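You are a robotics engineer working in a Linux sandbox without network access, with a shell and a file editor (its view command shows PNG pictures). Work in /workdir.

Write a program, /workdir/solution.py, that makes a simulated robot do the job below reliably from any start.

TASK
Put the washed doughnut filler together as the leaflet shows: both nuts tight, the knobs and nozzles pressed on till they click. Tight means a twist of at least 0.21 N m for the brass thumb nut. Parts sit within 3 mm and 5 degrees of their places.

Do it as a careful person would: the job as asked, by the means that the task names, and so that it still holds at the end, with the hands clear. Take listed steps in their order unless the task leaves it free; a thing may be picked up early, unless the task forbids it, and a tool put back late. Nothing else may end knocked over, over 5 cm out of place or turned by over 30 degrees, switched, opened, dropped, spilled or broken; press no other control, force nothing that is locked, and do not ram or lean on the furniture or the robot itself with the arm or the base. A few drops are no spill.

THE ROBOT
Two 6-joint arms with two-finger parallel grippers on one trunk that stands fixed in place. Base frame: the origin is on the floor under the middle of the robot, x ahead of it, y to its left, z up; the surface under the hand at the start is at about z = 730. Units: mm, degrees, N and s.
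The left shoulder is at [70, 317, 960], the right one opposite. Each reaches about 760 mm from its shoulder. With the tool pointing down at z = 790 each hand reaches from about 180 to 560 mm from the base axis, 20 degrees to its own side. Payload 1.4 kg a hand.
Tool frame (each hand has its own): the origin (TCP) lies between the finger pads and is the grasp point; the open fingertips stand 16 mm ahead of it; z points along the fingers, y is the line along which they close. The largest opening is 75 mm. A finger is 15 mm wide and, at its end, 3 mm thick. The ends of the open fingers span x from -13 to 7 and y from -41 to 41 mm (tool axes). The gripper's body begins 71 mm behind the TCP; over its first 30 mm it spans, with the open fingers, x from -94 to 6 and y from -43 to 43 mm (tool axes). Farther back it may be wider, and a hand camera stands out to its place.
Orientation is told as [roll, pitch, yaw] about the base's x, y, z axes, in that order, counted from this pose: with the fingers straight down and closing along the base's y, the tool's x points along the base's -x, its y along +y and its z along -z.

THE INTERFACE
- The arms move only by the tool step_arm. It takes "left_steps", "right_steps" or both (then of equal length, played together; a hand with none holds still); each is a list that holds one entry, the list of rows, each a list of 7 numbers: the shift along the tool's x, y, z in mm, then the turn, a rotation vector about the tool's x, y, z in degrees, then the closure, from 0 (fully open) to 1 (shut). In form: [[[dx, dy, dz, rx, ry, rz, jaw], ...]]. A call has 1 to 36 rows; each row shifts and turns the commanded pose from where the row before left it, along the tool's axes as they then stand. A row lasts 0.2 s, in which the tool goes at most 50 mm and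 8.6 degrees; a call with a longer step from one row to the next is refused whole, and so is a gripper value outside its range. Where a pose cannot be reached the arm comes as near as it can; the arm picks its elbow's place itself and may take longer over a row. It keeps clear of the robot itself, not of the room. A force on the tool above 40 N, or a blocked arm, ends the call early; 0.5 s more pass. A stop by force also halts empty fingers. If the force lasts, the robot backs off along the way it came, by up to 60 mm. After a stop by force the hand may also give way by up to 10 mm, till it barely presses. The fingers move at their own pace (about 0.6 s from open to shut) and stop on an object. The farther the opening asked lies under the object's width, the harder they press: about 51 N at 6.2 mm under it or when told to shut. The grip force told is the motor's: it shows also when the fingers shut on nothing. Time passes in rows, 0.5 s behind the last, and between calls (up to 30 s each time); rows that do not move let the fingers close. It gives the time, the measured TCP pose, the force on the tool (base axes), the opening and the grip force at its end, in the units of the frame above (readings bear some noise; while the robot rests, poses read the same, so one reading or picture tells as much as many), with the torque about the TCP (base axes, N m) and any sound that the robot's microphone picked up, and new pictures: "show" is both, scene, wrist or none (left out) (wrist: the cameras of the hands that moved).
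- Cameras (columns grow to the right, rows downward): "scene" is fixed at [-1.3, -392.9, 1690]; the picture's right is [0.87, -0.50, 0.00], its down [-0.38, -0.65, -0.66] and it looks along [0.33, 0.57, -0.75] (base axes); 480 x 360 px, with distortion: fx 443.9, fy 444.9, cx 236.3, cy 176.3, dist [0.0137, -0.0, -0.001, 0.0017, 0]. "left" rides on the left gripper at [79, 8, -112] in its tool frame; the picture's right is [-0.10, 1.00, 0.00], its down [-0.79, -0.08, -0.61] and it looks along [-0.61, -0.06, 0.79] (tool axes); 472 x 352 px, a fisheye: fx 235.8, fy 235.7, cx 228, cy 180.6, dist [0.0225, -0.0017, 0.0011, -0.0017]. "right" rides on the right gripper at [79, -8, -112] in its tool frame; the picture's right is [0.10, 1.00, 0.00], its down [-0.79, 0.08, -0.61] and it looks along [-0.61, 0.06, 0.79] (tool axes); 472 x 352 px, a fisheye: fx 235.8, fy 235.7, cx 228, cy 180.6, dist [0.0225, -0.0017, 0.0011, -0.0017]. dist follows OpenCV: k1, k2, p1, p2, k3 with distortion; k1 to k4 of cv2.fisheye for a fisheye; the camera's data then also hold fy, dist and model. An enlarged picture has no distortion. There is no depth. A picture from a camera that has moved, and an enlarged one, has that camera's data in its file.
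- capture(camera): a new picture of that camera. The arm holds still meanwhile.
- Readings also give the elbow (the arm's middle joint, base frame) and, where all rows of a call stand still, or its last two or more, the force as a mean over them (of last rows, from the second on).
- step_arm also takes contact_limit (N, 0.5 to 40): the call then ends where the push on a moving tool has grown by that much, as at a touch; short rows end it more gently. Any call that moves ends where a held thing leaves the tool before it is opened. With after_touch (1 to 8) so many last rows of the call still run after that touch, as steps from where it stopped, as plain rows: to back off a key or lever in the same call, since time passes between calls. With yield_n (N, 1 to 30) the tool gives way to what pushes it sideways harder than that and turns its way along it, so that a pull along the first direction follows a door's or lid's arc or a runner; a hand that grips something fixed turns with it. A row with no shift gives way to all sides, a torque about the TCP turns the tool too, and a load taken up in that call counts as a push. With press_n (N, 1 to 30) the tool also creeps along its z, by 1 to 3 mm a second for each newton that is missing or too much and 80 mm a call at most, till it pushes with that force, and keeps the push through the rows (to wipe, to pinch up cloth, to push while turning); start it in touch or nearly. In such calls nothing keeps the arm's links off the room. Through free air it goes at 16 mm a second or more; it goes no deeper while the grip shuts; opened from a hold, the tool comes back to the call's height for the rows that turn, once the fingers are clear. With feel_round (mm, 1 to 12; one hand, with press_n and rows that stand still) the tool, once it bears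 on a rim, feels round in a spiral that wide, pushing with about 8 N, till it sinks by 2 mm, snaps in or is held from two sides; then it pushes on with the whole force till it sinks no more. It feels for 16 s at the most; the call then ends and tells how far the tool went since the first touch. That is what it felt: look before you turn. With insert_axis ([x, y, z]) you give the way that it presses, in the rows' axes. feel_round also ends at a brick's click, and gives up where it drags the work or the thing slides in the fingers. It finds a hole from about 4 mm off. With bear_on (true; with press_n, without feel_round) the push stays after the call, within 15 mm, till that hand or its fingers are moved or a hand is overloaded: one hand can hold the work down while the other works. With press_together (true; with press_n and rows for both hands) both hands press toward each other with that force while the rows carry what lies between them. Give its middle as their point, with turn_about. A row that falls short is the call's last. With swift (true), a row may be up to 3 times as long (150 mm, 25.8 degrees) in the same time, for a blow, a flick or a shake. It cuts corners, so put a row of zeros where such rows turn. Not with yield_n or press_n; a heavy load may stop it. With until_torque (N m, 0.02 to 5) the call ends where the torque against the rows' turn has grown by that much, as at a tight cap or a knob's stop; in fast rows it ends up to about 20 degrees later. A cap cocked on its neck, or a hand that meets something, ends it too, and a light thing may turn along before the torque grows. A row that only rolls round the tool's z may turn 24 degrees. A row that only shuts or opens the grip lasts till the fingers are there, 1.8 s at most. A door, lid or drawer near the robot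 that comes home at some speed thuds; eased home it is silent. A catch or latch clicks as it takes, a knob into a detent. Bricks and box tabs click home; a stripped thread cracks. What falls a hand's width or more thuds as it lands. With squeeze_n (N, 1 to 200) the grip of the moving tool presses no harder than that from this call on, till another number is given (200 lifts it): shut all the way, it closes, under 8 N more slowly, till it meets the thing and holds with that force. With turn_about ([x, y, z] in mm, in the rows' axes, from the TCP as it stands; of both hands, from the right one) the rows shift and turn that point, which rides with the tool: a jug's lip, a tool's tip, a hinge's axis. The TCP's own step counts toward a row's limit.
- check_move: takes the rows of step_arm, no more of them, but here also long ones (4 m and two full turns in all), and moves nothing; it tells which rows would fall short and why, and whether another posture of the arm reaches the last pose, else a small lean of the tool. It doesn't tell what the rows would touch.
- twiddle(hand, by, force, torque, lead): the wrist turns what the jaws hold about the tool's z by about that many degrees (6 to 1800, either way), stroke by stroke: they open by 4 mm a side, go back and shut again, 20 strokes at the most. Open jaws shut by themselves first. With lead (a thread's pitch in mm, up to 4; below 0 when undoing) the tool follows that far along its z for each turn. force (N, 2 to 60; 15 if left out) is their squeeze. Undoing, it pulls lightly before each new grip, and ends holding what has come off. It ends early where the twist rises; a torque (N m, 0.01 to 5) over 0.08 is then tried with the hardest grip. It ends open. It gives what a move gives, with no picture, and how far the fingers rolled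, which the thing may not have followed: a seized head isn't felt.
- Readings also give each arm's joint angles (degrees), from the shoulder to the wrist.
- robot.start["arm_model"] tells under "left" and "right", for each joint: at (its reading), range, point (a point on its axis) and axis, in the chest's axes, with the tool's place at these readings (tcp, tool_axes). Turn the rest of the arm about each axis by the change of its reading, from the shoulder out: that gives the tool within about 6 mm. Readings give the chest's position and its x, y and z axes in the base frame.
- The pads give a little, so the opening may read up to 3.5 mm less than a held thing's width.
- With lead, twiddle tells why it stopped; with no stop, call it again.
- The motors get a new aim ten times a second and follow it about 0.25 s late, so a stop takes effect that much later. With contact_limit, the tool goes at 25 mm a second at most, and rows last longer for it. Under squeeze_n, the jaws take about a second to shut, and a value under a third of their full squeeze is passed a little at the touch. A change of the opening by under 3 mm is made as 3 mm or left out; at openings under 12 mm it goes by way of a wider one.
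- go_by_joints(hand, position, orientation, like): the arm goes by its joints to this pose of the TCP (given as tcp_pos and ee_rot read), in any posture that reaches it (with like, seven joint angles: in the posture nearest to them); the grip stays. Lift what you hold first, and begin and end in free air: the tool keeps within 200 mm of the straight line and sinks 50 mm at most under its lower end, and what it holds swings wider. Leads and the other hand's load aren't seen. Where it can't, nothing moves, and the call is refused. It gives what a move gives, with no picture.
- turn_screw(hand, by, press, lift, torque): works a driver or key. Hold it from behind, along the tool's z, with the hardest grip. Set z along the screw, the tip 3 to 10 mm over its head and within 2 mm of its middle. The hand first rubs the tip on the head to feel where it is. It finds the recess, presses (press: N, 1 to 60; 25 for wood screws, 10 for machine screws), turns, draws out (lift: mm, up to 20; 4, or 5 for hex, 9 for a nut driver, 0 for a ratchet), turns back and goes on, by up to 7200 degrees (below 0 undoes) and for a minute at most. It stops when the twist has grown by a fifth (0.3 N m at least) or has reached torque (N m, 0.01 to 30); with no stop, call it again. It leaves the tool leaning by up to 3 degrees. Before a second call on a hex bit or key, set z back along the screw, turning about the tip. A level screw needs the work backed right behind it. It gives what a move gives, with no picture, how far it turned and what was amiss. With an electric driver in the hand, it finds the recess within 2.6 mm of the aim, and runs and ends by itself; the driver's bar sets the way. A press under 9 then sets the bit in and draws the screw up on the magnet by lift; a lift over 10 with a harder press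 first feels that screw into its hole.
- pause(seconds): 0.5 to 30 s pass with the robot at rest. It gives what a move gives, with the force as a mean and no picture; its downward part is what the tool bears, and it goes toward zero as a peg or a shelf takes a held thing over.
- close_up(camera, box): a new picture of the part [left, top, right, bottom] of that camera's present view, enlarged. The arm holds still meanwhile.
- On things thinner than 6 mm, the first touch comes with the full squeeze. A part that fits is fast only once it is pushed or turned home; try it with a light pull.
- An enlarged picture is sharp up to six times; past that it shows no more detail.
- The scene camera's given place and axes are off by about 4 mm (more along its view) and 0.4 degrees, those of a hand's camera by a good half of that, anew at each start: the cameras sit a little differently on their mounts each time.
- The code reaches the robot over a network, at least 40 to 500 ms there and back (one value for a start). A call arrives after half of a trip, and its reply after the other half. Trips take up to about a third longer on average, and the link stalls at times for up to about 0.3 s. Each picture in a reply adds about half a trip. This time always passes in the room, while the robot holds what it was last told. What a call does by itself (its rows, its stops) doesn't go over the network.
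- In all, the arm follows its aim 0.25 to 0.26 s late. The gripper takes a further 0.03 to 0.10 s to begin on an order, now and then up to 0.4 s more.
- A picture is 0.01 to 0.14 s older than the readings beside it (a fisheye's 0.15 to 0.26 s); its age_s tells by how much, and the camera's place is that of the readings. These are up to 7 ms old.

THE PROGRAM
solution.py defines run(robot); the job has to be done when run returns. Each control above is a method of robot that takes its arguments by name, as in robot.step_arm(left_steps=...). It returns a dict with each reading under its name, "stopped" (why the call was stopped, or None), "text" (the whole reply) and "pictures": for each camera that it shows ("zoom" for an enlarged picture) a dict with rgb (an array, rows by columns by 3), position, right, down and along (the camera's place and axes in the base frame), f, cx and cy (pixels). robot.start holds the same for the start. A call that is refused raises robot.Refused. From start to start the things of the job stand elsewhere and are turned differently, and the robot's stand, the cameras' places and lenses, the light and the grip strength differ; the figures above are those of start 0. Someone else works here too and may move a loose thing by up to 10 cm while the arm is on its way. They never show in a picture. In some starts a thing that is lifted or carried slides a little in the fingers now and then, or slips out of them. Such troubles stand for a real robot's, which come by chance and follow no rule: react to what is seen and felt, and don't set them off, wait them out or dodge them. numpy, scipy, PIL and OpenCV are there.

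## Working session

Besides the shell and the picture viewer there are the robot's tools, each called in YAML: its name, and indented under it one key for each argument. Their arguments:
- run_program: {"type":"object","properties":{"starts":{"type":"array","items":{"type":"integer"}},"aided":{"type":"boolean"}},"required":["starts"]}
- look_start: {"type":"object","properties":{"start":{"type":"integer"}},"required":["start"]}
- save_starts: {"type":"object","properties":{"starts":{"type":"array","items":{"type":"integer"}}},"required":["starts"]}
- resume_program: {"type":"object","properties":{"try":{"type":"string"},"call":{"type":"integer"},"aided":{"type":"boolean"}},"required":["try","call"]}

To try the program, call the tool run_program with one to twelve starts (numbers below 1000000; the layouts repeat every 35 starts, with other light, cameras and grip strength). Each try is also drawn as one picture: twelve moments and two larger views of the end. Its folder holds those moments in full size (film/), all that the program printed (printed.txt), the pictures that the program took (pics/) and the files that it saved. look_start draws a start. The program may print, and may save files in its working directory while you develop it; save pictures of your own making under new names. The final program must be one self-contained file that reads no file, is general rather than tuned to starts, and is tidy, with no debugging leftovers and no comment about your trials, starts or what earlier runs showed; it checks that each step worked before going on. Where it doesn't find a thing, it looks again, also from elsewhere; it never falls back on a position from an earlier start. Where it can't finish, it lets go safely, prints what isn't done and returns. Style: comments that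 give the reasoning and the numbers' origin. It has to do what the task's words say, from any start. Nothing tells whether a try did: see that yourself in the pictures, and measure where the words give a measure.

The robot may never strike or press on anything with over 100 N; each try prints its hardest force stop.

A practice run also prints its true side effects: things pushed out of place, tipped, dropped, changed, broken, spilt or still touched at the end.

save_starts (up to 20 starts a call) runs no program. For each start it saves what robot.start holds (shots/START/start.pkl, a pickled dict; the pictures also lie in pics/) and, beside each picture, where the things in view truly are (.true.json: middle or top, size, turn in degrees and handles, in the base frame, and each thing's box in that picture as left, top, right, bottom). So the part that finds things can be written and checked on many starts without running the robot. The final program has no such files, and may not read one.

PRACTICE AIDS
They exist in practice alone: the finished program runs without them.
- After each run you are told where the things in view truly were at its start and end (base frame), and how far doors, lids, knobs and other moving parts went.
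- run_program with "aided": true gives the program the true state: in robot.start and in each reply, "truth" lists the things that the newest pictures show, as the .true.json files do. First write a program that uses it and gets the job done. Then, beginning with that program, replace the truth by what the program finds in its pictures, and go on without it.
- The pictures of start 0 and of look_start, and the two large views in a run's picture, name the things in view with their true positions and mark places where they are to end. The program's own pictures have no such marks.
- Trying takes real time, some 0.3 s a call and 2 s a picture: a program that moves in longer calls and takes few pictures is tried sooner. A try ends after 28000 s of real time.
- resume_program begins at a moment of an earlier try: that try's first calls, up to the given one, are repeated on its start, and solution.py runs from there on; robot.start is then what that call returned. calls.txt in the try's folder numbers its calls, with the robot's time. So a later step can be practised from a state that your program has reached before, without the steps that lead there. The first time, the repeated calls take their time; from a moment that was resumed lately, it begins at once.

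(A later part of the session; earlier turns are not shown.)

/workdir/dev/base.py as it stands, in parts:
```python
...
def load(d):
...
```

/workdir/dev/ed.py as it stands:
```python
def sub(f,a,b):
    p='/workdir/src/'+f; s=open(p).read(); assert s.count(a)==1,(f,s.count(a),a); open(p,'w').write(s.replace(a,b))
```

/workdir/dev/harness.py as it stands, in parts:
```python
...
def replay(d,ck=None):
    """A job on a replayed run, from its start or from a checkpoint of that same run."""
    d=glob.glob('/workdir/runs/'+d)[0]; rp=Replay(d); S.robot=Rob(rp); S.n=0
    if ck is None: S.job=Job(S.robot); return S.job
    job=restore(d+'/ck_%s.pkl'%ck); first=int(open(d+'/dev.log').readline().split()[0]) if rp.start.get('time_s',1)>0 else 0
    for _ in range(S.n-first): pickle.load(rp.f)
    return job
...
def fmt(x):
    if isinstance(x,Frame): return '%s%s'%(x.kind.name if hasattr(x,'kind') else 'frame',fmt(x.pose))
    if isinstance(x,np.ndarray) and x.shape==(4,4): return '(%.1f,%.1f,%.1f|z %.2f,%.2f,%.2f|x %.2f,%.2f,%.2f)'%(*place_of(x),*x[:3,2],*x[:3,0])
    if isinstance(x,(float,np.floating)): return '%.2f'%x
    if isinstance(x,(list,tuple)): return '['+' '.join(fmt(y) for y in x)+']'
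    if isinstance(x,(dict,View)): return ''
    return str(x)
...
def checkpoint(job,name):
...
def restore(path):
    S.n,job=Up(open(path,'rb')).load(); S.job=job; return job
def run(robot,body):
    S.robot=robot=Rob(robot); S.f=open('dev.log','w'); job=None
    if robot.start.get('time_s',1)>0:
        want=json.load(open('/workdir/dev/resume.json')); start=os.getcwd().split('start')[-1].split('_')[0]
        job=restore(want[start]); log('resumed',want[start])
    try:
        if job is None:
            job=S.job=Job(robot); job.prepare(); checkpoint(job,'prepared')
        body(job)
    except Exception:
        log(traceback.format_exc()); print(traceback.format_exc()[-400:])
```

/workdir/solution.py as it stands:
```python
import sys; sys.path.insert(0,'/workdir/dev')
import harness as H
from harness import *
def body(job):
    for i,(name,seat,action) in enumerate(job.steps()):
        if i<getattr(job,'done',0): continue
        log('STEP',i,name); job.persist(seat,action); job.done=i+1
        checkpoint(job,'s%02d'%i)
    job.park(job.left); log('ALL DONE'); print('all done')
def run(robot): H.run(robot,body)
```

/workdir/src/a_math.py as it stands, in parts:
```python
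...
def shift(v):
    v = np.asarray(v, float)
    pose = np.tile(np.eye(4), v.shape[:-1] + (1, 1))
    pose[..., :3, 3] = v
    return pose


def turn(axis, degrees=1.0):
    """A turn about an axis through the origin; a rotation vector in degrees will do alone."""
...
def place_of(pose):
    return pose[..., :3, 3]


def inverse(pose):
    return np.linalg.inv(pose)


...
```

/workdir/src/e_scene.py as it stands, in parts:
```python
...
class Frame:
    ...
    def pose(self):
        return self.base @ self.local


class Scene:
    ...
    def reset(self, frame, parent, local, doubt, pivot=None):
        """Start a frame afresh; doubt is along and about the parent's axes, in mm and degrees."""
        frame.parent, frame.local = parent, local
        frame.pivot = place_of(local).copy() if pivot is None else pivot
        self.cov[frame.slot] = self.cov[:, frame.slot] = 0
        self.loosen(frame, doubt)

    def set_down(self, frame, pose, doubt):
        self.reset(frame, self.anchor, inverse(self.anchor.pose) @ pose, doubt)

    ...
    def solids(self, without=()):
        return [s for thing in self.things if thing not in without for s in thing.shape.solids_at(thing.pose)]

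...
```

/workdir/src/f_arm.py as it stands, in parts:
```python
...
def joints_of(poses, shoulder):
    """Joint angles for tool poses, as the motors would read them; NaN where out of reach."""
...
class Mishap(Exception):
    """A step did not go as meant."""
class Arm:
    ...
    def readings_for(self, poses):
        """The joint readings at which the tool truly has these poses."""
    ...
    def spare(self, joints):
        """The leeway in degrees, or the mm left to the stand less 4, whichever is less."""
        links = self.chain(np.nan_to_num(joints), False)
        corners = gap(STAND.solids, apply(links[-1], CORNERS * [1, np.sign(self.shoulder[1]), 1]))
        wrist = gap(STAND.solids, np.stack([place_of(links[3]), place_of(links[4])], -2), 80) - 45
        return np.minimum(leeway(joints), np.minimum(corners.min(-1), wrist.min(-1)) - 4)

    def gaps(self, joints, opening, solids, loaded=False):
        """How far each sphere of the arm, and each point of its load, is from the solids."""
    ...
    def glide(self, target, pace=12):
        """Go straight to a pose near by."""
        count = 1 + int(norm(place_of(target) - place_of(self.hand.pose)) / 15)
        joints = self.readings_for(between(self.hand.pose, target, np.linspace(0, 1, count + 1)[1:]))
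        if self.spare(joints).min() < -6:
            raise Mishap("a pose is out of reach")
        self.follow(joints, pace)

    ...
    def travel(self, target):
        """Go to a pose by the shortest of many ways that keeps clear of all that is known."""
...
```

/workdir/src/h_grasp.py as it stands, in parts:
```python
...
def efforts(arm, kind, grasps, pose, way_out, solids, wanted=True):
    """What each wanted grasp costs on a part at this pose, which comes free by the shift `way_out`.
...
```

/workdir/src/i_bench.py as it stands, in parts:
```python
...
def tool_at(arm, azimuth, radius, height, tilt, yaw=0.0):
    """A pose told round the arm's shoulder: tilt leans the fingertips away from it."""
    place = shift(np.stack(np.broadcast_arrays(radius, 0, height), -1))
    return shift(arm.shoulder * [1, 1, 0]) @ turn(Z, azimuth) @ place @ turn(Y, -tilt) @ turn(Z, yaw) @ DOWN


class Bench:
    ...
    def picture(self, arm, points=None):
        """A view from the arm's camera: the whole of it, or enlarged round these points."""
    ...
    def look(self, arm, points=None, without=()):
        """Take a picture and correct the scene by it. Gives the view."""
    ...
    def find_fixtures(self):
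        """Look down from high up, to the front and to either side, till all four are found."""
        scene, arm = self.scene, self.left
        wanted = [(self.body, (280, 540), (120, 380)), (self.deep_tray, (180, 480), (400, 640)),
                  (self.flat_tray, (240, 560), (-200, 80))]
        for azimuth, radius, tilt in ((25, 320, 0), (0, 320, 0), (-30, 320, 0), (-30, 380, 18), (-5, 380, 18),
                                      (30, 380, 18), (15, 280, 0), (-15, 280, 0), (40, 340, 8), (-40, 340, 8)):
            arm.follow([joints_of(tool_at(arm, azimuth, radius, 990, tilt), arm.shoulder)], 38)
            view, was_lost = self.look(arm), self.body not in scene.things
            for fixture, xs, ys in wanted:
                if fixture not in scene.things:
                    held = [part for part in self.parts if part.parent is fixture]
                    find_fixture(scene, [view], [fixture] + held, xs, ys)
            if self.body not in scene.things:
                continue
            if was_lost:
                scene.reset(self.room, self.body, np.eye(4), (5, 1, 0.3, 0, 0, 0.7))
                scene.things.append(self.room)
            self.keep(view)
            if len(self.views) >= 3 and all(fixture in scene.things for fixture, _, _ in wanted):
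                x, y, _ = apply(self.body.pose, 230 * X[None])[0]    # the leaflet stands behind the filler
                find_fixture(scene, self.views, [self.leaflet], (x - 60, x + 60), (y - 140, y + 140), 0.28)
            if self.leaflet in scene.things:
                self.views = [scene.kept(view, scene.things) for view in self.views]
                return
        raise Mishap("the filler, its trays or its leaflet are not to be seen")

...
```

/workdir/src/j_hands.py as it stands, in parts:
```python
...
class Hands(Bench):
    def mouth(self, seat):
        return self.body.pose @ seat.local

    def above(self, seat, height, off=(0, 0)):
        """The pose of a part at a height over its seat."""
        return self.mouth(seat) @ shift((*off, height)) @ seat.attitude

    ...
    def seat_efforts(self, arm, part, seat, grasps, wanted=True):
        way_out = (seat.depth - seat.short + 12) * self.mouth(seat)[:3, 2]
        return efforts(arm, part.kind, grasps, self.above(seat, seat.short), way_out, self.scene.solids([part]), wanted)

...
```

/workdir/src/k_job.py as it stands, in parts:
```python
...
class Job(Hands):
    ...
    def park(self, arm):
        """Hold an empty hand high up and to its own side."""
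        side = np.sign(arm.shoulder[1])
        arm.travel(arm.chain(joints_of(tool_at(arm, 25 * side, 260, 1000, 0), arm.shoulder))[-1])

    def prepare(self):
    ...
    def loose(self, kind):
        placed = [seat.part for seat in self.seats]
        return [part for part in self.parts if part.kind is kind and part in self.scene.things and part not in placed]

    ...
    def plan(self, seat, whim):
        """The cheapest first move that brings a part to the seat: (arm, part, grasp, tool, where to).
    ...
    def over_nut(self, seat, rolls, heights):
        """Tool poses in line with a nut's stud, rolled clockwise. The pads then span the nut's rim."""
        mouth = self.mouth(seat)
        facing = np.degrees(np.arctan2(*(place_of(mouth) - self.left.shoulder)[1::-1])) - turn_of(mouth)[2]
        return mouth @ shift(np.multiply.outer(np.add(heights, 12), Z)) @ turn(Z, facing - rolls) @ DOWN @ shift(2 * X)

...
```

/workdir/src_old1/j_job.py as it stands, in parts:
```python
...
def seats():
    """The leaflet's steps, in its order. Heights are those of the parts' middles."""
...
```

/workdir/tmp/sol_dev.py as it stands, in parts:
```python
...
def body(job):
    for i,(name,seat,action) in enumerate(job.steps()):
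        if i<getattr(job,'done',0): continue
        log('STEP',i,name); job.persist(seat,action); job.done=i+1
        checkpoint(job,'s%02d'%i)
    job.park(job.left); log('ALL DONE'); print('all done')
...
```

run_program:
  starts: [2,3,6,9]

```text
start 2: the program ran to its end; ended at 8 s after 5 calls; force stops 0; side effects: none; picture: runs/034_start2/film.png
truly, at the start (base frame, mm): red valve ball middle [580.0, 451.0, 739.0], turned 5.0 degrees; steel barrel middle [303.0, 421.0, 760.0], turned 76.0 degrees; white piston middle [497.0, 576.0, 796.0], turned -91.0 degrees; red valve ball middle [415.0, 649.0, 739.0], turned 39.0 degrees; steel barrel middle [604.0, 551.0, 760.0], turned -34.0 degrees; white piston middle [496.0, 521.0, 796.0], turned -91.0 degrees; red valve ball middle [561.0, 358.0, 739.0], turned 79.0 degrees; steel barrel middle [291.0, 282.0, 760.0], turned -83.0 degrees; white piston middle [495.0, 466.0, 796.0], turned -91.0 degrees; grey clamp plate middle [397.0, -56.0, 760.0], turned -11.0 degrees; red press bar middle [384.0, -123.0, 760.0], turned -11.0 degrees; black knob middle [332.0, 580.0, 763.0], turned -91.0 degrees; white nozzle middle [320.0, 34.0, 750.0], turned -101.0 degrees; black knob middle [331.0, 525.0, 762.0], turned -91.0 degrees; white nozzle middle [330.0, 88.0, 750.0], turned -101.0 degrees; black knob middle [330.0, 470.0, 762.0], turned -91.0 degrees
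truly, at the end (base frame, mm): red valve ball middle [580.0, 451.0, 739.0], turned 5.0 degrees; steel barrel middle [303.0, 421.0, 760.0], turned 76.0 degrees; white piston middle [497.0, 576.0, 796.0], turned -91.0 degrees; red valve ball middle [415.0, 649.0, 739.0], turned 39.0 degrees; steel barrel middle [604.0, 551.0, 760.0], turned -34.0 degrees; white piston middle [496.0, 521.0, 796.0], turned -91.0 degrees; steel barrel middle [291.0, 282.0, 760.0], turned -83.0 degrees; white piston middle [495.0, 466.0, 796.0], turned -91.0 degrees; grey clamp plate middle [397.0, -56.0, 760.0], turned -11.0 degrees; red press bar middle [384.0, -123.0, 760.0], turned -11.0 degrees; black knob middle [332.0, 580.0, 763.0], turned -91.0 degrees; white nozzle middle [320.0, 34.0, 750.0], turned -101.0 degrees; black knob middle [331.0, 525.0, 762.0], turned -91.0 degrees; white nozzle middle [330.0, 88.0, 750.0], turned -101.0 degrees; black knob middle [330.0, 470.0, 762.0], turned -91.0 degrees; white nozzle middle [463.0, 62.0, 750.0], turned -101.0 degrees
hing is not arm.load], view) if points is None else None
            ~~~~~~~~~~~~~~~~~^^^^^^^^^^^^^^^^^^^^^^^^^^^^^^^^^^^^^^^^^^^^^^^^^^^^^^^^^^^^
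  File "/workdir/src/e_scene.py", line 96, in first_guess
    masks = self.samples(view, things, self.solids())
  File "/workdir/src/e_scene.py", line 89, in samples
    joined = np.concatenate(points)
ValueError: need at least one array to concatenate

start 3: the program ran to its end; ended at 7 s after 5 calls; force stops 0; side effects: none; picture: runs/034_start3/film.png
truly, at the start (base frame, mm): red valve ball middle [385.0, 658.0, 739.0], turned -14.0 degrees; steel barrel middle [282.0, 601.0, 760.0], turned 58.0 degrees; white piston middle [578.0, 582.0, 796.0], turned -87.0 degrees; red valve ball middle [664.0, 591.0, 739.0], turned 45.0 degrees; steel barrel middle [413.0, 385.0, 760.0], turned -10.0 degrees; white piston middle [581.0, 528.0, 796.0], turned -87.0 degrees; red valve ball middle [289.0, 347.0, 739.0], turned 117.0 degrees; steel barrel middle [544.0, 683.0, 760.0], turned -29.0 degrees; white piston middle [584.0, 473.0, 796.0], turned -87.0 degrees; grey clamp plate middle [422.0, -72.0, 760.0], turned -5.0 degrees; red press bar middle [416.0, -140.0, 760.0], turned -5.0 degrees; black knob middle [413.0, 573.0, 763.0], turned -87.0 degrees; white nozzle middle [334.0, 9.0, 750.0], turned -95.0 degrees; black knob middle [416.0, 518.0, 762.0], turned -87.0 degrees; white nozzle middle [339.0, 64.0, 750.0], turned -95.0 degrees; black knob middle [419.0, 463.0, 762.0], turned -87.0 degrees
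truly, at the end (base frame, mm): red valve ball middle [385.0, 658.0, 739.0], turned -14.0 degrees; steel barrel middle [282.0, 601.0, 760.0], turned 58.0 degrees; white piston middle [578.0, 582.0, 796.0], turned -87.0 degrees; red valve ball middle [664.0, 591.0, 739.0], turned 45.0 degrees; steel barrel middle [413.0, 385.0, 760.0], turned -10.0 degrees; white piston middle [581.0, 528.0, 796.0], turned -87.0 degrees; red valve ball middle [289.0, 347.0, 739.0], turned 117.0 degrees; steel barrel middle [544.0, 683.0, 760.0], turned -29.0 degrees; white piston middle [584.0, 473.0, 796.0], turned -87.0 degrees; grey clamp plate middle [422.0, -72.0, 760.0], turned -5.0 degrees; red press bar middle [416.0, -140.0, 760.0], turned -5.0 degrees; black knob middle [413.0, 573.0, 763.0], turned -87.0 degrees; white nozzle middle [334.0, 9.0, 750.0], turned -95.0 degrees; black knob middle [416.0, 518.0, 762.0], turned -87.0 degrees; white nozzle middle [339.0, 64.0, 750.0], turned -95.0 degrees; black knob middle [419.0, 463.0, 762.0], turned -87.0 degrees
hing is not arm.load], view) if points is None else None
            ~~~~~~~~~~~~~~~~~^^^^^^^^^^^^^^^^^^^^^^^^^^^^^^^^^^^^^^^^^^^^^^^^^^^^^^^^^^^^
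  File "/workdir/src/e_scene.py", line 96, in first_guess
    masks = self.samples(view, things, self.solids())
  File "/workdir/src/e_scene.py", line 89, in samples
    joined = np.concatenate(points)
ValueError: need at least one array to concatenate

start 6: the program ran to its end; ended at 6 s after 5 calls; force stops 0; side effects: none; picture: runs/034_start6/film.png
truly, at the start (base frame, mm): red valve ball middle [307.0, 415.0, 739.0], turned -102.0 degrees; steel barrel middle [260.0, 313.0, 760.0], turned 135.0 degrees; white piston middle [520.0, 585.0, 796.0], turned -90.0 degrees; red valve ball middle [374.0, 347.0, 739.0], turned -147.0 degrees; steel barrel middle [334.0, 253.0, 760.0], turned 120.0 degrees; white piston middle [520.0, 530.0, 796.0], turned -90.0 degrees; red valve ball middle [247.0, 464.0, 739.0], turned -54.0 degrees; steel barrel middle [591.0, 494.0, 760.0], turned -51.0 degrees; white piston middle [520.0, 475.0, 796.0], turned -90.0 degrees; grey clamp plate middle [482.0, -37.0, 760.0], turned 12.0 degrees; red press bar middle [496.0, -103.0, 760.0], turned 12.0 degrees; black knob middle [355.0, 585.0, 763.0], turned -90.0 degrees; white nozzle middle [375.0, 16.0, 750.0], turned -78.0 degrees; black knob middle [355.0, 530.0, 762.0], turned -90.0 degrees; white nozzle middle [364.0, 70.0, 750.0], turned -78.0 degrees; black knob middle [355.0, 475.0, 762.0], turned -90.0 degrees
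truly, at the end (base frame, mm): red valve ball middle [307.0, 415.0, 739.0], turned -102.0 degrees; steel barrel middle [260.0, 313.0, 760.0], turned 135.0 degrees; white piston middle [520.0, 585.0, 796.0], turned -90.0 degrees; red valve ball middle [374.0, 347.0, 739.0], turned -147.0 degrees; steel barrel middle [334.0, 253.0, 760.0], turned 120.0 degrees; white piston middle [520.0, 530.0, 796.0], turned -90.0 degrees; red valve ball middle [247.0, 464.0, 739.0], turned -54.0 degrees; steel barrel middle [591.0, 494.0, 760.0], turned -51.0 degrees; white piston middle [520.0, 475.0, 796.0], turned -90.0 degrees; grey clamp plate middle [482.0, -37.0, 760.0], turned 12.0 degrees; red press bar middle [496.0, -103.0, 760.0], turned 12.0 degrees; black knob middle [355.0, 585.0, 763.0], turned -90.0 degrees; white nozzle middle [375.0, 16.0, 750.0], turned -78.0 degrees; black knob middle [355.0, 530.0, 762.0], turned -90.0 degrees; white nozzle middle [364.0, 70.0, 750.0], turned -78.0 degrees; black knob middle [355.0, 475.0, 762.0], turned -90.0 degrees
hing is not arm.load], view) if points is None else None
            ~~~~~~~~~~~~~~~~~^^^^^^^^^^^^^^^^^^^^^^^^^^^^^^^^^^^^^^^^^^^^^^^^^^^^^^^^^^^^
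  File "/workdir/src/e_scene.py", line 96, in first_guess
    masks = self.samples(view, things, self.solids())
  File "/workdir/src/e_scene.py", line 89, in samples
    joined = np.concatenate(points)
ValueError: need at least one array to concatenate

start 9: the program ran to its end; ended at 6 s after 5 calls; force stops 0; side effects: none; picture: runs/034_start9/film.png
truly, at the start (base frame, mm): red valve ball middle [348.0, 436.0, 739.0], turned -8.0 degrees; steel barrel middle [336.0, 306.0, 760.0], turned 28.0 degrees; white piston middle [513.0, 598.0, 796.0], turned -86.0 degrees; red valve ball middle [488.0, 439.0, 739.0], turned 38.0 degrees; steel barrel middle [288.0, 371.0, 760.0], turned 170.0 degrees; white piston middle [516.0, 544.0, 796.0], turned -86.0 degrees; red valve ball middle [284.0, 280.0, 739.0], turned -53.0 degrees; steel barrel middle [612.0, 451.0, 760.0], turned -40.0 degrees; white piston middle [520.0, 489.0, 796.0], turned -86.0 degrees; grey clamp plate middle [465.0, -35.0, 760.0], turned -1.0 degrees; red press bar middle [464.0, -103.0, 760.0], turned -1.0 degrees; black knob middle [348.0, 588.0, 763.0], turned -86.0 degrees; white nozzle middle [373.0, 40.0, 750.0], turned -91.0 degrees; black knob middle [352.0, 533.0, 762.0], turned -86.0 degrees; white nozzle middle [374.0, 95.0, 750.0], turned -91.0 degrees; black knob middle [355.0, 478.0, 762.0], turned -86.0 degrees
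truly, at the end (base frame, mm): red valve ball middle [348.0, 436.0, 739.0], turned -8.0 degrees; steel barrel middle [336.0, 306.0, 760.0], turned 28.0 degrees; white piston middle [513.0, 598.0, 796.0], turned -86.0 degrees; red valve ball middle [488.0, 439.0, 739.0], turned 38.0 degrees; steel barrel middle [288.0, 371.0, 760.0], turned 170.0 degrees; white piston middle [516.0, 544.0, 796.0], turned -86.0 degrees; red valve ball middle [284.0, 280.0, 739.0], turned -53.0 degrees; steel barrel middle [612.0, 451.0, 760.0], turned -40.0 degrees; white piston middle [520.0, 489.0, 796.0], turned -86.0 degrees; grey clamp plate middle [465.0, -35.0, 760.0], turned -1.0 degrees; red press bar middle [464.0, -103.0, 760.0], turned -1.0 degrees; black knob middle [348.0, 588.0, 763.0], turned -86.0 degrees; white nozzle middle [373.0, 40.0, 750.0], turned -91.0 degrees; black knob middle [352.0, 533.0, 762.0], turned -86.0 degrees; white nozzle middle [374.0, 95.0, 750.0], turned -91.0 degrees; black knob middle [355.0, 478.0, 762.0], turned -86.0 degrees
hing is not arm.load], view) if points is None else None
            ~~~~~~~~~~~~~~~~~^^^^^^^^^^^^^^^^^^^^^^^^^^^^^^^^^^^^^^^^^^^^^^^^^^^^^^^^^^^^
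  File "/workdir/src/e_scene.py", line 96, in first_guess
    masks = self.samples(view, things, self.solids())
  File "/workdir/src/e_scene.py", line 89, in samples
    joined = np.concatenate(points)
ValueError: need at least one array to concatenate
```

```bash
cd /workdir && python - <<'E'
import sys; sys.path.insert(0,'dev')
from ed import sub
sub('i_bench.py','''            view, was_lost = self.look(arm), self.body not in scene.things
''','''            was_lost = self.body not in scene.things
            view = self.look(arm) if scene.things else self.picture(arm)
''')
E
cat > tmp/t6.py <<'E'
import sys; sys.path.insert(0,'/workdir/dev')
from harness import *
job=replay('034_start2')
try: job.prepare()
except EOFError: print('eof ok')
E
python tmp/t6.py
```

```text
fixture (409.6,284.9,730.0|z -0.00,-0.00,1.00|x 1.00,-0.05,0.00) 0.43 263.73 573.00
fixture (412.3,313.4,730.0|z -0.00,0.00,1.00|x 0.99,-0.13,0.00) 0.36 151.92 578.00
fixture (424.8,294.9,730.0|z 0.00,0.00,1.00|x 1.00,-0.02,-0.00) 0.33 121.16 580.00
fixture (328.1,536.2,730.0|z -0.00,-0.00,1.00|x 1.00,-0.07,-0.00) 0.47 363.98 629.00
fixture (323.8,482.5,730.0|z -0.00,-0.00,1.00|x 1.00,-0.07,0.00) 0.33 256.18 647.00
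fixture (328.9,536.8,730.0|z 0.00,-0.00,1.00|x 1.00,-0.08,-0.00) 0.31 361.61 630.00
fixture (385.7,49.3,730.0|z 0.00,-0.00,1.00|x 0.94,-0.33,-0.00) 0.21 52.46 501.00
fixture (413.4,62.3,730.0|z -0.00,-0.00,1.00|x 0.99,0.16,0.00) 0.21 48.41 494.00
fixture (358.8,-2.8,730.0|z -0.00,0.00,1.00|x 0.90,-0.43,0.00) 0.21 62.11 366.00
eof ok
```

run_program:
  starts: [2,3]

```text
start 2: the program ran to its end; ended at 214 s after 95 calls; force stops 0; side effects: none; picture: runs/035_start2/film.png
truly, at the start (base frame, mm): red valve ball middle [580.0, 451.0, 739.0], turned 5.0 degrees; steel barrel middle [303.0, 421.0, 760.0], turned 76.0 degrees; white piston middle [497.0, 576.0, 796.0], turned -91.0 degrees; red valve ball middle [415.0, 649.0, 739.0], turned 39.0 degrees; steel barrel middle [604.0, 551.0, 760.0], turned -34.0 degrees; white piston middle [496.0, 521.0, 796.0], turned -91.0 degrees; red valve ball middle [561.0, 358.0, 739.0], turned 79.0 degrees; steel barrel middle [291.0, 282.0, 760.0], turned -83.0 degrees; white piston middle [495.0, 466.0, 796.0], turned -91.0 degrees; grey clamp plate middle [397.0, -56.0, 760.0], turned -11.0 degrees; red press bar middle [384.0, -123.0, 760.0], turned -11.0 degrees; black knob middle [332.0, 580.0, 763.0], turned -91.0 degrees; white nozzle middle [320.0, 34.0, 750.0], turned -101.0 degrees; black knob middle [331.0, 525.0, 762.0], turned -91.0 degrees; white nozzle middle [330.0, 88.0, 750.0], turned -101.0 degrees; black knob middle [330.0, 470.0, 762.0], turned -91.0 degrees
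truly, at the end (base frame, mm): red valve ball middle [425.0, 330.0, 786.0], turned -13.0 degrees; steel barrel middle [303.0, 421.0, 760.0], turned 76.0 degrees; white piston middle [497.0, 576.0, 796.0], turned -91.0 degrees; red valve ball middle [426.0, 275.0, 786.0], turned 75.0 degrees; steel barrel middle [604.0, 551.0, 760.0], turned -34.0 degrees; white piston middle [496.0, 521.0, 796.0], turned -91.0 degrees; red valve ball middle [561.0, 358.0, 739.0], turned 79.0 degrees; steel barrel middle [291.0, 282.0, 760.0], turned -83.0 degrees; white piston middle [495.0, 466.0, 796.0], turned -91.0 degrees; grey clamp plate middle [397.0, -56.0, 760.0], turned -11.0 degrees; red press bar middle [384.0, -123.0, 760.0], turned -11.0 degrees; black knob middle [332.0, 580.0, 763.0], turned -91.0 degrees; white nozzle middle [320.0, 34.0, 750.0], turned -101.0 degrees; black knob middle [331.0, 525.0, 762.0], turned -91.0 degrees; white nozzle middle [330.0, 88.0, 750.0], turned -101.0 degrees; black knob middle [330.0, 470.0, 762.0], turned -91.0 degrees
im)
                                      ~~~~~~~~~~~~~^^^^^^^^^^^^
  File "/workdir/src/k_job.py", line 113, in transfer
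    arm, part, grasp, tool, place = self.plan(seat, whim)
                                    ~~~~~~~~~^^^^^^^^^^^^
  File "/workdir/src/k_job.py", line 98, in plan
    raise Mishap(f"no {seat.kind.name} can be taken as it lies")
harness.Mishap: no ball can be taken as it lies

start 3: the program ran to its end; ended at 177 s after 93 calls; force stops 0; side effects: none; picture: runs/035_start3/film.png
truly, at the start (base frame, mm): red valve ball middle [385.0, 658.0, 739.0], turned -14.0 degrees; steel barrel middle [282.0, 601.0, 760.0], turned 58.0 degrees; white piston middle [578.0, 582.0, 796.0], turned -87.0 degrees; red valve ball middle [664.0, 591.0, 739.0], turned 45.0 degrees; steel barrel middle [413.0, 385.0, 760.0], turned -10.0 degrees; white piston middle [581.0, 528.0, 796.0], turned -87.0 degrees; red valve ball middle [289.0, 347.0, 739.0], turned 117.0 degrees; steel barrel middle [544.0, 683.0, 760.0], turned -29.0 degrees; white piston middle [584.0, 473.0, 796.0], turned -87.0 degrees; grey clamp plate middle [422.0, -72.0, 760.0], turned -5.0 degrees; red press bar middle [416.0, -140.0, 760.0], turned -5.0 degrees; black knob middle [413.0, 573.0, 763.0], turned -87.0 degrees; white nozzle middle [334.0, 9.0, 750.0], turned -95.0 degrees; black knob middle [416.0, 518.0, 762.0], turned -87.0 degrees; white nozzle middle [339.0, 64.0, 750.0], turned -95.0 degrees; black knob middle [419.0, 463.0, 762.0], turned -87.0 degrees
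truly, at the end (base frame, mm): red valve ball middle [475.0, 331.0, 786.0], turned -152.0 degrees; steel barrel middle [282.0, 601.0, 760.0], turned 58.0 degrees; white piston middle [578.0, 582.0, 796.0], turned -87.0 degrees; steel barrel middle [413.0, 385.0, 760.0], turned -10.0 degrees; white piston middle [581.0, 528.0, 796.0], turned -87.0 degrees; red valve ball middle [475.0, 275.0, 786.0], turned -3.0 degrees; steel barrel middle [544.0, 683.0, 760.0], turned -29.0 degrees; white piston middle [584.0, 473.0, 796.0], turned -87.0 degrees; grey clamp plate middle [422.0, -72.0, 760.0], turned -5.0 degrees; red press bar middle [416.0, -140.0, 760.0], turned -5.0 degrees; black knob middle [413.0, 573.0, 763.0], turned -87.0 degrees; white nozzle middle [334.0, 9.0, 750.0], turned -95.0 degrees; black knob middle [416.0, 518.0, 762.0], turned -87.0 degrees; white nozzle middle [339.0, 64.0, 750.0], turned -95.0 degrees; black knob middle [419.0, 463.0, 762.0], turned -87.0 degrees; white nozzle middle [473.0, 53.0, 750.0], turned -95.0 degrees
im)
                                      ~~~~~~~~~~~~~^^^^^^^^^^^^
  File "/workdir/src/k_job.py", line 113, in transfer
    arm, part, grasp, tool, place = self.plan(seat, whim)
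                                    ~~~~~~~~~^^^^^^^^^^^^
  File "/workdir/src/k_job.py", line 98, in plan
    raise Mishap(f"no {seat.kind.name} can be taken as it lies")
harness.Mishap: no ball can be taken as it lies
```

```bash
cd /workdir; W=170 ./lg 35 2 | grep -v fixture | awk '!/plan/ || c++<8' | head -60; W=170 ./lg 35 3 | grep -v -e fixture -e refit| awk '!/plan/ || c++<8' | sed -n 12,34p
```

```text
   9   17   7   16 scan 710 9 0.07 0.06
  30   64  11   45 inspect ball [0.41] (401.3,645.2,739.7|z -0.00,0.00,1.00|x 1.00,0.00,0.00)
  33   69  12   49 inspect ball [0.29] (564.6,442.8,739.5|z 0.00,-0.00,1.00|x 1.00,0.00,-0.00)
  36   77  13   55 inspect ball [0.06] (541.3,349.8,739.8|z -0.00,0.00,1.00|x 1.00,-0.00,0.00)
  39   84  14   59 inspect ball [0.00] (483.2,177.7,771.4|z -0.00,-0.00,1.00|x 1.00,0.00,0.00)
  42   93  17   67 inspect nut [0.47 0.47 0.47 0.47] (305.7,149.3,738.1|z 0.00,0.01,1.00|x 1.00,0.00,-0.00)
  45  101  18   72 inspect nut [0.46 0.45 0.44 0.35] (440.8,97.5,737.5|z 0.01,0.01,1.00|x 1.00,0.00,-0.01)
  48  121  32   93 inspect barrel [0.36 0.42 0.06 0.07] (286.6,417.0,760.0|z 0.01,0.01,-1.00|x 1.00,-0.00,0.01)
  51  127  33   98 inspect barrel [0.31 0.30] (271.6,277.4,760.0|z -0.00,-0.00,1.00|x 1.00,0.00,0.00)
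  54  136  34  103 inspect barrel [0.30 0.29] (590.2,543.2,759.5|z -0.00,-0.00,1.00|x 1.00,0.00,0.00)
  54  136  34  104 scan 699 0 0.07 0.06
  57  146  36  111 inspect ball [0.41] (544.5,349.0,739.6|z -0.00,0.00,1.00|x 1.00,-0.00,0.00)
  57  146  36  111 CHECKPOINT prepared call 57
  57  146  36  111 STEP 0 put on a ball
  57  146  37  111 plan left False 1.72 ball(402.0,644.9,739.5|z -0.00,0.00,1.00|x 1.00,0.00,0.00) (-1.0,0.0,11.5|z 0.00,0.00,-1.00|x -1.00,0.00,0.00) (405.8,268.9,786.0|
  61  153  37  115   refit ball(403.4,643.5,739.6|z -0.00,0.00,1.00|x 1.00,0.00,0.00) [0.44 0.51 0.09 0.02 0.51]
  61  153  37  115 pick ball(403.4,643.5,739.6|z -0.00,0.00,1.00|x 1.00,0.00,0.00) (402.7,644.2,751.1|z 0.00,-0.00,-1.00|x -0.71,0.71,-0.00) [ 1.37 -1.39  0.03 -0.    0. 
  64  160  37  117 gripped 17.10 19
  68  169  38  124   refit ball(406.1,268.7,835.4|z -0.33,0.01,0.94|x 0.94,-0.01,0.33) [-0.04 0.05 0.06 0.09 -0.03 0.41 0.41 0.16 0.02]
  70  172  38  126   refit ball(405.3,268.9,826.4|z -0.33,0.01,0.94|x 0.94,-0.01,0.33) [0.47 0.03 0.11 0.05 0.03]
  70  172  38  126 inhand [-3.06  0.01 -0.05 -0.   -0.   -0.  ] -0.02
  76  180  38  131 ball 0.45
  76  180  38  131 CHECKPOINT s00 call 76
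  76  180  38  131 STEP 1 put on a ball
  76  180  38  131 plan left False 2.01 ball(565.0,442.9,739.5|z 0.00,0.00,1.00|x 1.00,0.00,-0.00) (-1.0,0.0,11.5|z 0.00,0.00,-1.00|x -1.00,0.00,0.00) (406.8,323.9,785.9|
  80  186  39  135   refit ball(565.8,443.4,739.5|z 0.00,0.00,1.00|x 1.00,0.00,-0.00) [0.51 0.50 0.07 0.09 0.25]
  80  186  39  135 pick ball(565.8,443.4,739.5|z 0.00,0.00,1.00|x 1.00,0.00,-0.00) (561.1,442.2,750.0|z 0.33,0.09,-0.94|x -0.91,-0.25,-0.34) [ 0.8   0.54  0.02 -0.    0. 
  83  194  39  137 gripped 17.10 19
  87  200  40  143   refit ball(404.2,325.0,834.4|z -0.34,0.01,0.94|x 0.94,-0.02,0.34) [0.52 -0.05 0.34 0.02 0.51 0.02 -0.03 -0.01 0.51]
  89  204  40  146   refit ball(406.2,324.4,826.9|z -0.33,0.01,0.94|x 0.94,-0.02,0.33) [0.39 0.01 -0.09 0.01 0.03]
  89  204  40  146 inhand [ 0.72  0.05  0.13  0.   -0.    0.  ] 1.41
  95  212  40  151 ball 0.53
  95  212  40  151 CHECKPOINT s01 call 95
  95  212  40  151 STEP 2 put on a ball
  95  212  40  151 plan left False inf ball(544.0,350.1,739.4|z 0.00,0.00,1.00|x 1.00,0.00,-0.00) (-3.0,0.0,8.0|z 0.00,0.00,-1.00|x -1.00,0.00,0.00) (405.0,214.1,786.0|z 
  95  212  40  151 plan left True inf ball(544.0,350.1,739.4|z 0.00,0.00,1.00|x 1.00,0.00,-0.00) (-3.0,0.0,8.0|z 0.00,0.00,-1.00|x -1.00,0.00,0.00) (405.0,214.1,786.0|z 0
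  95  212  40  151 plan right True inf ball(544.0,350.1,739.4|z 0.00,0.00,1.00|x 1.00,0.00,-0.00) (-3.0,0.0,8.0|z 0.00,0.00,-1.00|x -1.00,0.00,0.00) (405.0,214.1,786.0|z 
  95  212  40  151 MISHAP no ball can be taken as it lies
  95  212  40  151 plan left False inf ball(544.0,350.1,739.4|z 0.00,0.00,1.00|x 1.00,0.00,-0.00) (-3.0,0.0,8.0|z 0.00,0.00,-1.00|x -1.00,0.00,0.00) (405.0,214.1,786.0|z 
  95  212  40  152 plan left True inf ball(544.0,350.1,739.4|z 0.00,0.00,1.00|x 1.00,0.00,-0.00) (-3.0,0.0,8.0|z 0.00,0.00,-1.00|x -1.00,0.00,0.00) (405.0,214.1,786.0|z 0
  95  212  40  152 plan right True inf ball(544.0,350.1,739.4|z 0.00,0.00,1.00|x 1.00,0.00,-0.00) (-3.0,0.0,8.0|z 0.00,0.00,-1.00|x -1.00,0.00,0.00) (405.0,214.1,786.0|z 
  95  212  40  152 MISHAP no ball can be taken as it lies
  95  212  41  152 MISHAP no ball can be taken as it lies
  95  212  41  152 MISHAP no ball can be taken as it lies
  95  212  41  152 MISHAP no ball can be taken as it lies
  95  212  41  153 MISHAP no ball can be taken as it lies
  95  212  41  153 Traceback (most recent call last):
  File "/workdir/dev/harness.py", line 115, in run
    body(job)
    ~~~~^^^^^
  File "solution.py", line 7, in body
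    log('STEP',i,name); job.persist(seat,action); job.done=i+1
                        ~~~~~~~~~~~^^^^^^^^^^^^^
  File "/workdir/src/k_job.py", line 245, in persist
    return action(2.0 * count)
  File "/workdir/src/k_job.py", line 133, in fill
    part = half_on[0] if half_on else self.transfer(seat, whim)
                                      ~~~~~~~~~~~~~^^^^^^^^^^^^
  File "/workdir/src/k_job.py", line 113, in transfer
                                    ~~~~~~~~~^^^^^^^^^^^^
  53  113  31   94 plan left False 1.65 ball(291.5,343.8,740.2|z -0.00,0.00,1.00|x 1.00,-0.00,0.00) (-1.0,0.0,11.5|z 0.00,0.00,-1.00|x -1.00,0.00,0.00) (477.9,272.1,786.0
  57  119  32   98 pick ball(291.1,345.2,740.1|z -0.00,0.00,1.00|x 1.00,0.00,0.00) (291.6,344.3,751.6|z 0.00,-0.00,-1.00|x 0.50,-0.87,0.00) [-0.36  1.36 -0.17 -0.   -0.  
  61  126  32  100 gripped 17.10 19
  67  136  33  109 inhand [-0.16  0.15 -0.02 -0.   -0.   -0.  ] 0.88
  74  144  33  114 ball 0.59
  74  144  33  114 CHECKPOINT s00 call 74
  74  144  33  114 STEP 1 put on a ball
  74  144  33  114 plan left False 1.86 ball(389.7,657.0,739.3|z -0.00,0.00,1.00|x 1.00,0.00,0.00) (-1.0,0.0,11.5|z 0.00,0.00,-1.00|x -1.00,0.00,0.00) (478.2,327.4,785.9|
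  78  152  33  119 pick ball(388.6,657.2,739.1|z -0.00,0.00,1.00|x 1.00,0.00,0.00) (389.4,656.7,750.6|z 0.00,-0.00,-1.00|x 0.87,-0.50,0.00) [-1.15  0.2  -0.18 -0.   -0.  
  81  158  33  121 gripped 17.10 19
  87  170  34  130 inhand [-0.1   0.12 -0.69  0.   -0.   -0.  ] 0.34
  93  176  35  135 ball 0.55
  93  176  35  135 CHECKPOINT s01 call 93
  93  176  35  135 STEP 2 put on a ball
  93  176  35  135 plan left False inf ball(667.7,587.5,740.2|z -0.00,-0.00,1.00|x 1.00,0.00,0.00) (-3.0,0.0,8.0|z 0.00,0.00,-1.00|x -1.00,0.00,0.00) (477.9,217.5,786.0|z
  93  176  35  135 plan left True inf ball(667.7,587.5,740.2|z -0.00,-0.00,1.00|x 1.00,0.00,0.00) (-3.0,0.0,8.0|z 0.00,0.00,-1.00|x -1.00,0.00,0.00) (477.9,217.5,786.0|z 
  93  176  35  135 plan right True inf ball(667.7,587.5,740.2|z -0.00,-0.00,1.00|x 1.00,0.00,0.00) (-3.0,0.0,8.0|z 0.00,0.00,-1.00|x -1.00,0.00,0.00) (477.9,217.5,786.0|z
  93  176  35  135 MISHAP no ball can be taken as it lies
  93  176  35  135 plan left False inf ball(667.7,587.5,740.2|z -0.00,-0.00,1.00|x 1.00,0.00,0.00) (-3.0,0.0,8.0|z 0.00,0.00,-1.00|x -1.00,0.00,0.00) (477.9,217.5,786.0|z
  93  176  35  135 plan left True inf ball(667.7,587.5,740.2|z -0.00,-0.00,1.00|x 1.00,0.00,0.00) (-3.0,0.0,8.0|z 0.00,0.00,-1.00|x -1.00,0.00,0.00) (477.9,217.5,786.0|z 
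  93  176  35  135 plan right True inf ball(667.7,587.5,740.2|z -0.00,-0.00,1.00|x 1.00,0.00,0.00) (-3.0,0.0,8.0|z 0.00,0.00,-1.00|x -1.00,0.00,0.00) (477.9,217.5,786.0|z
  93  176  35  135 MISHAP no ball can be taken as it lies
  93  176  35  135 MISHAP no ball can be taken as it lies
```

```bash
cd /workdir && ls runs | tr '\n' ' '; ls shots | tr '\n' ' '; ls shots/35 shots/35/pics; python - <<'E'
import json,glob
f=sorted(glob.glob('/workdir/shots/36/pics/*scene.true.json'))[0]
d=json.load(open(f)); print(type(d))
for t in (d if isinstance(d,list) else d['things'])[:30]: print({k:v for k,v in t.items() if k not in('box',)})
E
ls runs/*/ck_prepared.pkl | tr '\n' ' '
```

```text
002_start1 003_start0 005_start0 005_start14 005_start7 005_start9 006_start0 006_start10 006_start13 006_start3 006_start5 006_start7 007_start16 007_start51 008_start3 009_start1 009_start11 009_start12 009_start16 009_start2 009_start4 009_start7 009_start8 010_start0 011_start0 012_start0 013_start0 014_start0 015_start0 016_start0 017_start1 017_start4 018_start4 019_start4 020_start4 021_start4 022_start4 023_start4 024_start4 025_start4 026_start4 027_start4 028_start4 029_start4 030_start4 031_start4 032_start4 033_start4 034_start2 034_start3 034_start6 034_start9 035_start2 035_start3 0 1 10 11 12 13 14 15 16 17 18 19 2 3 35 36 37 38 39 4 40 41 42 43 44 45 46 47 48 49 5 50 51 52 53 54 6 7 8 9 shots/35:
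pics
start.pkl

shots/35/pics:
000_left.json
000_left.png
000_left.true.json
000_right.json
000_right.png
000_right.true.json
000_scene.json
000_scene.png
000_scene.true.json
<class 'dict'>
{'name': 'red valve ball', 'centre': [467.0, 643.0, 739.0], 'size': [19.0, 19.0, 19.0], 'yaw': 25.0, 'tilt': 0, 'foot_top_z': [730.0, 749.0]}
{'name': 'steel barrel', 'centre': [617.0, 417.0, 760.0], 'size': [36.0, 36.0, 60.0], 'yaw': -18.0, 'tilt': 0, 'foot_top_z': [730.0, 790.0]}
{'name': 'white piston', 'centre': [481.0, 581.0, 796.0], 'size': [27.0, 27.0, 119.0], 'yaw': -89.0, 'tilt': 0, 'foot_top_z': [736.0, 855.0]}
{'name': 'red valve ball', 'centre': [310.0, 324.0, 739.0], 'size': [19.0, 19.0, 19.0], 'yaw': -107.0, 'tilt': 0, 'foot_top_z': [730.0, 749.0]}
{'name': 'steel barrel', 'centre': [308.0, 380.0, 747.0], 'size': [36.0, 36.0, 60.0], 'yaw': -179.0, 'tilt': 90, 'foot_top_z': [722.0, 773.0]}
{'name': 'white piston', 'centre': [482.0, 526.0, 796.0], 'size': [27.0, 27.0, 119.0], 'yaw': -89.0, 'tilt': 0, 'foot_top_z': [736.0, 855.0]}
{'name': 'red valve ball', 'centre': [586.0, 562.0, 739.0], 'size': [19.0, 19.0, 19.0], 'yaw': -28.0, 'tilt': 0, 'foot_top_z': [730.0, 749.0]}
{'name': 'steel barrel', 'centre': [553.0, 672.0, 760.0], 'size': [36.0, 36.0, 60.0], 'yaw': 25.0, 'tilt': 0, 'foot_top_z': [730.0, 790.0]}
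{'name': 'white piston', 'centre': [483.0, 471.0, 796.0], 'size': [27.0, 27.0, 119.0], 'yaw': -89.0, 'tilt': 0, 'foot_top_z': [736.0, 855.0]}
{'name': 'grey clamp plate', 'centre': [388.0, -16.0, 760.0], 'size': [236.0, 50.0, 12.0], 'yaw': -2.0, 'tilt': 0, 'foot_top_z': [754.0, 766.0]}
{'name': 'red press bar', 'centre': [385.0, -83.0, 760.0], 'size': [150.0, 26.0, 12.0], 'yaw': -2.0, 'tilt': 0, 'foot_top_z': [754.0, 766.0]}
{'name': 'black knob', 'centre': [316.0, 579.0, 762.0], 'size': [24.0, 24.0, 25.0], 'yaw': -89.0, 'tilt': 0, 'foot_top_z': [750.0, 775.0]}
{'name': 'white nozzle', 'centre': [298.0, 62.0, 750.0], 'size': [22.0, 22.0, 70.0], 'yaw': -92.0, 'tilt': 90, 'foot_top_z': [739.0, 761.0]}
{'name': 'black knob', 'centre': [317.0, 524.0, 762.0], 'size': [24.0, 24.0, 25.0], 'yaw': -89.0, 'tilt': 0, 'foot_top_z': [750.0, 775.0]}
{'name': 'white nozzle', 'centre': [300.0, 117.0, 750.0], 'size': [22.0, 22.0, 70.0], 'yaw': -92.0, 'tilt': 90, 'foot_top_z': [739.0, 761.0]}
{'name': 'black knob', 'centre': [318.0, 469.0, 762.0], 'size': [24.0, 24.0, 25.0], 'yaw': -89.0, 'tilt': 0, 'foot_top_z': [750.0, 775.0]}
runs/012_start0/ck_prepared.pkl runs/017_start4/ck_prepared.pkl runs/035_start2/ck_prepared.pkl runs/035_start3/ck_prepared.pkl 
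```

```bash
cd /workdir && cat > dev/dry.py <<'E'
"""Dry run of the geometry (plans and travels) from a checkpoint. dry.py RUNGLOB [ck] [-v]"""
import sys; sys.path.insert(0,'/workdir/dev')
import harness as H
from harness import *
V='-v' in sys.argv
def teleport(arm,j):
    arm.joints=arm.aims=np.array(j)
    for link,m in zip(arm.links,LINKS@turn(AXES,arm.joints)): link.motion=m
def follow(self,corners,pace,**o): teleport(self,corners[-1])
def grip(self,opening,squeeze=200): self.jaw=1-opening/75; self.opening=opening
Arm.follow=follow; Arm.grip=grip
plans=[]
def nt(what,*a):
    if what=='plan':
        plans.append(a)
        if V: print('   ',what,*[fmt(x) for x in a])
H.note=nt; H.__dict__['note']=nt
def dry(job):
    out=[]; sc=job.scene
    for seat in job.seats:
        if seat.part: continue
        try:
            txt=''
            if not job.loose(seat.kind): raise Mishap('none')
            for _ in range(4):
                arm,part,grasp,tool,place=job.plan(seat,0); txt+='%.0f%s'%(plans[-1][2],'' if place is seat else ('r' if arm is job.right else '')+'>')
                if arm is job.right: job.park(job.left)
                arm.grip(grasp.opening); arm.travel(tool@shift(-BACK_OFF*Z)); arm.glide(tool); arm.grip(grasp.width)
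                arm.load,part.grasp=part,grasp; sc.reset(part,arm.hand,inverse(grasp.pose),IN_HAND); arm.glide(shift(35*Z)@arm.hand.pose)
                costs,tools=job.seat_efforts(arm,part,place,[grasp])
                arm.travel(shift((place.depth-place.short+16)*job.mouth(place)[:3,2])@tools[0])
                arm.glide(job.aim(arm,job.above(place,place.short)))
                sc.set_down(part,job.above(place,place.short*(part.kind is not BALL)),SUNK); arm.load=None; arm.grip(grasp.opening); arm.glide(arm.hand.pose@shift(-BACK_OFF*Z))
                if arm is job.right: job.park(arm)
                if place is seat: break
            else: raise Mishap('loop')
            if seat.kind is NOZZLE:
                inward=-job.mouth(seat)[:3,2]; costs,tools=efforts(arm,NOZZLE,PRODS,part.pose,-12*inward,sc.solids([part]))
                if not np.isfinite(costs.min()): raise Mishap('prod')
                arm.grip(0); arm.travel(shift(-12*inward)@tools[costs.argmin()]@shift(-25*Z))
            if seat.kind is NUT:
                arm.grip(42); arm.travel(job.over_nut(seat,-90,25)); j=arm.readings_for(job.over_nut(seat,np.linspace(-90,90,19),-7.8))
                txt+='(%.0f,%.0f)'%(arm.spare(j).min(),arm.gaps(j,42,sc.solids([part])).min())
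        except Mishap as m:
            txt+='!!'+str(m)[:22]; part=(job.loose(seat.kind) or [None])[0]
            if part: txt+=str(np.round(place_of(inverse(job.body.pose)@part.pose)))
            job.left.load=job.right.load=None; teleport(job.left,joints_of(tool_at(job.left,25,260,1000,0),job.left.shoulder))
        if part: sc.set_down(part,job.above(seat,-7.8*(seat.kind is NUT)),SUNK); seat.part=part
        out.append((seat.kind.name[:3]+':' if not out or job.seats[job.seats.index(seat)-1].kind is not seat.kind else '')+txt)
    return ' '.join(out)
if __name__=='__main__':
    a=[x for x in sys.argv[1:] if x!='-v']
    for d in sorted(glob.glob('/workdir/runs/'+a[0])):
        p=d+'/ck_%s.pkl'%(a[1] if len(a)>1 else 'prepared')
        if os.path.exists(p):
            t=time.time(); job=restore(p); print(os.path.basename(d),'x%.0f'%job.body.pose[0,3],dry(job),'%.0fs'%(time.time()-t))
E
python dev/dry.py '035*'
```

```text
035_start2 x406 bal:2 2 !!no ball can be taken a[137.  83.  10.] bar:0 1 10>2 pla:0 nut:0(25,4) 3(24,4) pis:3 3 3 bar:3 kno:0 0 0 noz:2 7>2 7>3 34s
035_start3 x478 bal:2 2 !!no ball can be taken a[189. 316.  10.] bar:0 1 1 pla:0 nut:9>2(10,4) 10r>2(6,4) pis:4 4 4 bar:6 kno:0 0 0 noz:2 2 3 16s
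```

```bash
cd /workdir && python - <<'E'
import json,glob,collections
names=collections.Counter()
for s in range(35,55):
    seen={}
    for f in glob.glob('/workdir/shots/%d/pics/*.true.json'%s)+glob.glob('/workdir/shots/%d/pics/*.true.json'%(s-35)):
        d=json.load(open(f))
        for t in d['things']: seen[(t['name'],tuple(round(c/8) for c in t.get('centre',t.get('top'))))]=t
    names.update(n for n,_ in seen)
print(names); print(d.keys())
E
cat tmp/t5.py | head -30
```

```text
Counter({'steel barrel': 60, 'white piston': 60, 'black knob': 60, 'red valve ball': 58, 'white nozzle': 48, 'grey clamp plate': 20, 'red press bar': 20})
dict_keys(['time_s', 'things'])
import sys; sys.path.insert(0,'/workdir/dev')
from harness import *
import harness as H
job=replay('017_start1')
job.left.relax(); job.right.relax(); job.park(job.right)
H.note=lambda *a:None
try: job.find_fixtures()
except Exception as e: print(repr(e))
sc=job.scene
sc.reset(job.leaflet,None,shift((679,265.5,730)),(30,30,.2,.05,.05,6)); 
t=sc.fit(sc.things+[job.leaflet],job.views,8,4); print(t[job.leaflet],fmt(job.leaflet.pose),fmt(job.body.pose))
ims=[overlay(v,sc,sc.things+[job.leaflet],1.6)[...,::-1] for v in [job.views[i] for i in (0,1,4,5)]]
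cv2.imwrite('tmp/s.png',np.vstack([np.hstack(ims[:2]),np.hstack(ims[2:])]))
```

```bash
cd /workdir && cat > tmp/sol_prep.py <<'E'
import sys; sys.path.insert(0,'/workdir/dev')
import harness as H
from harness import *
def body(job): print([p.kind.name for p in job.parts if p not in job.scene.things])
def run(robot): H.run(robot,body)
E
cp tmp/sol_prep.py solution.py
```

```text
(no output)
```

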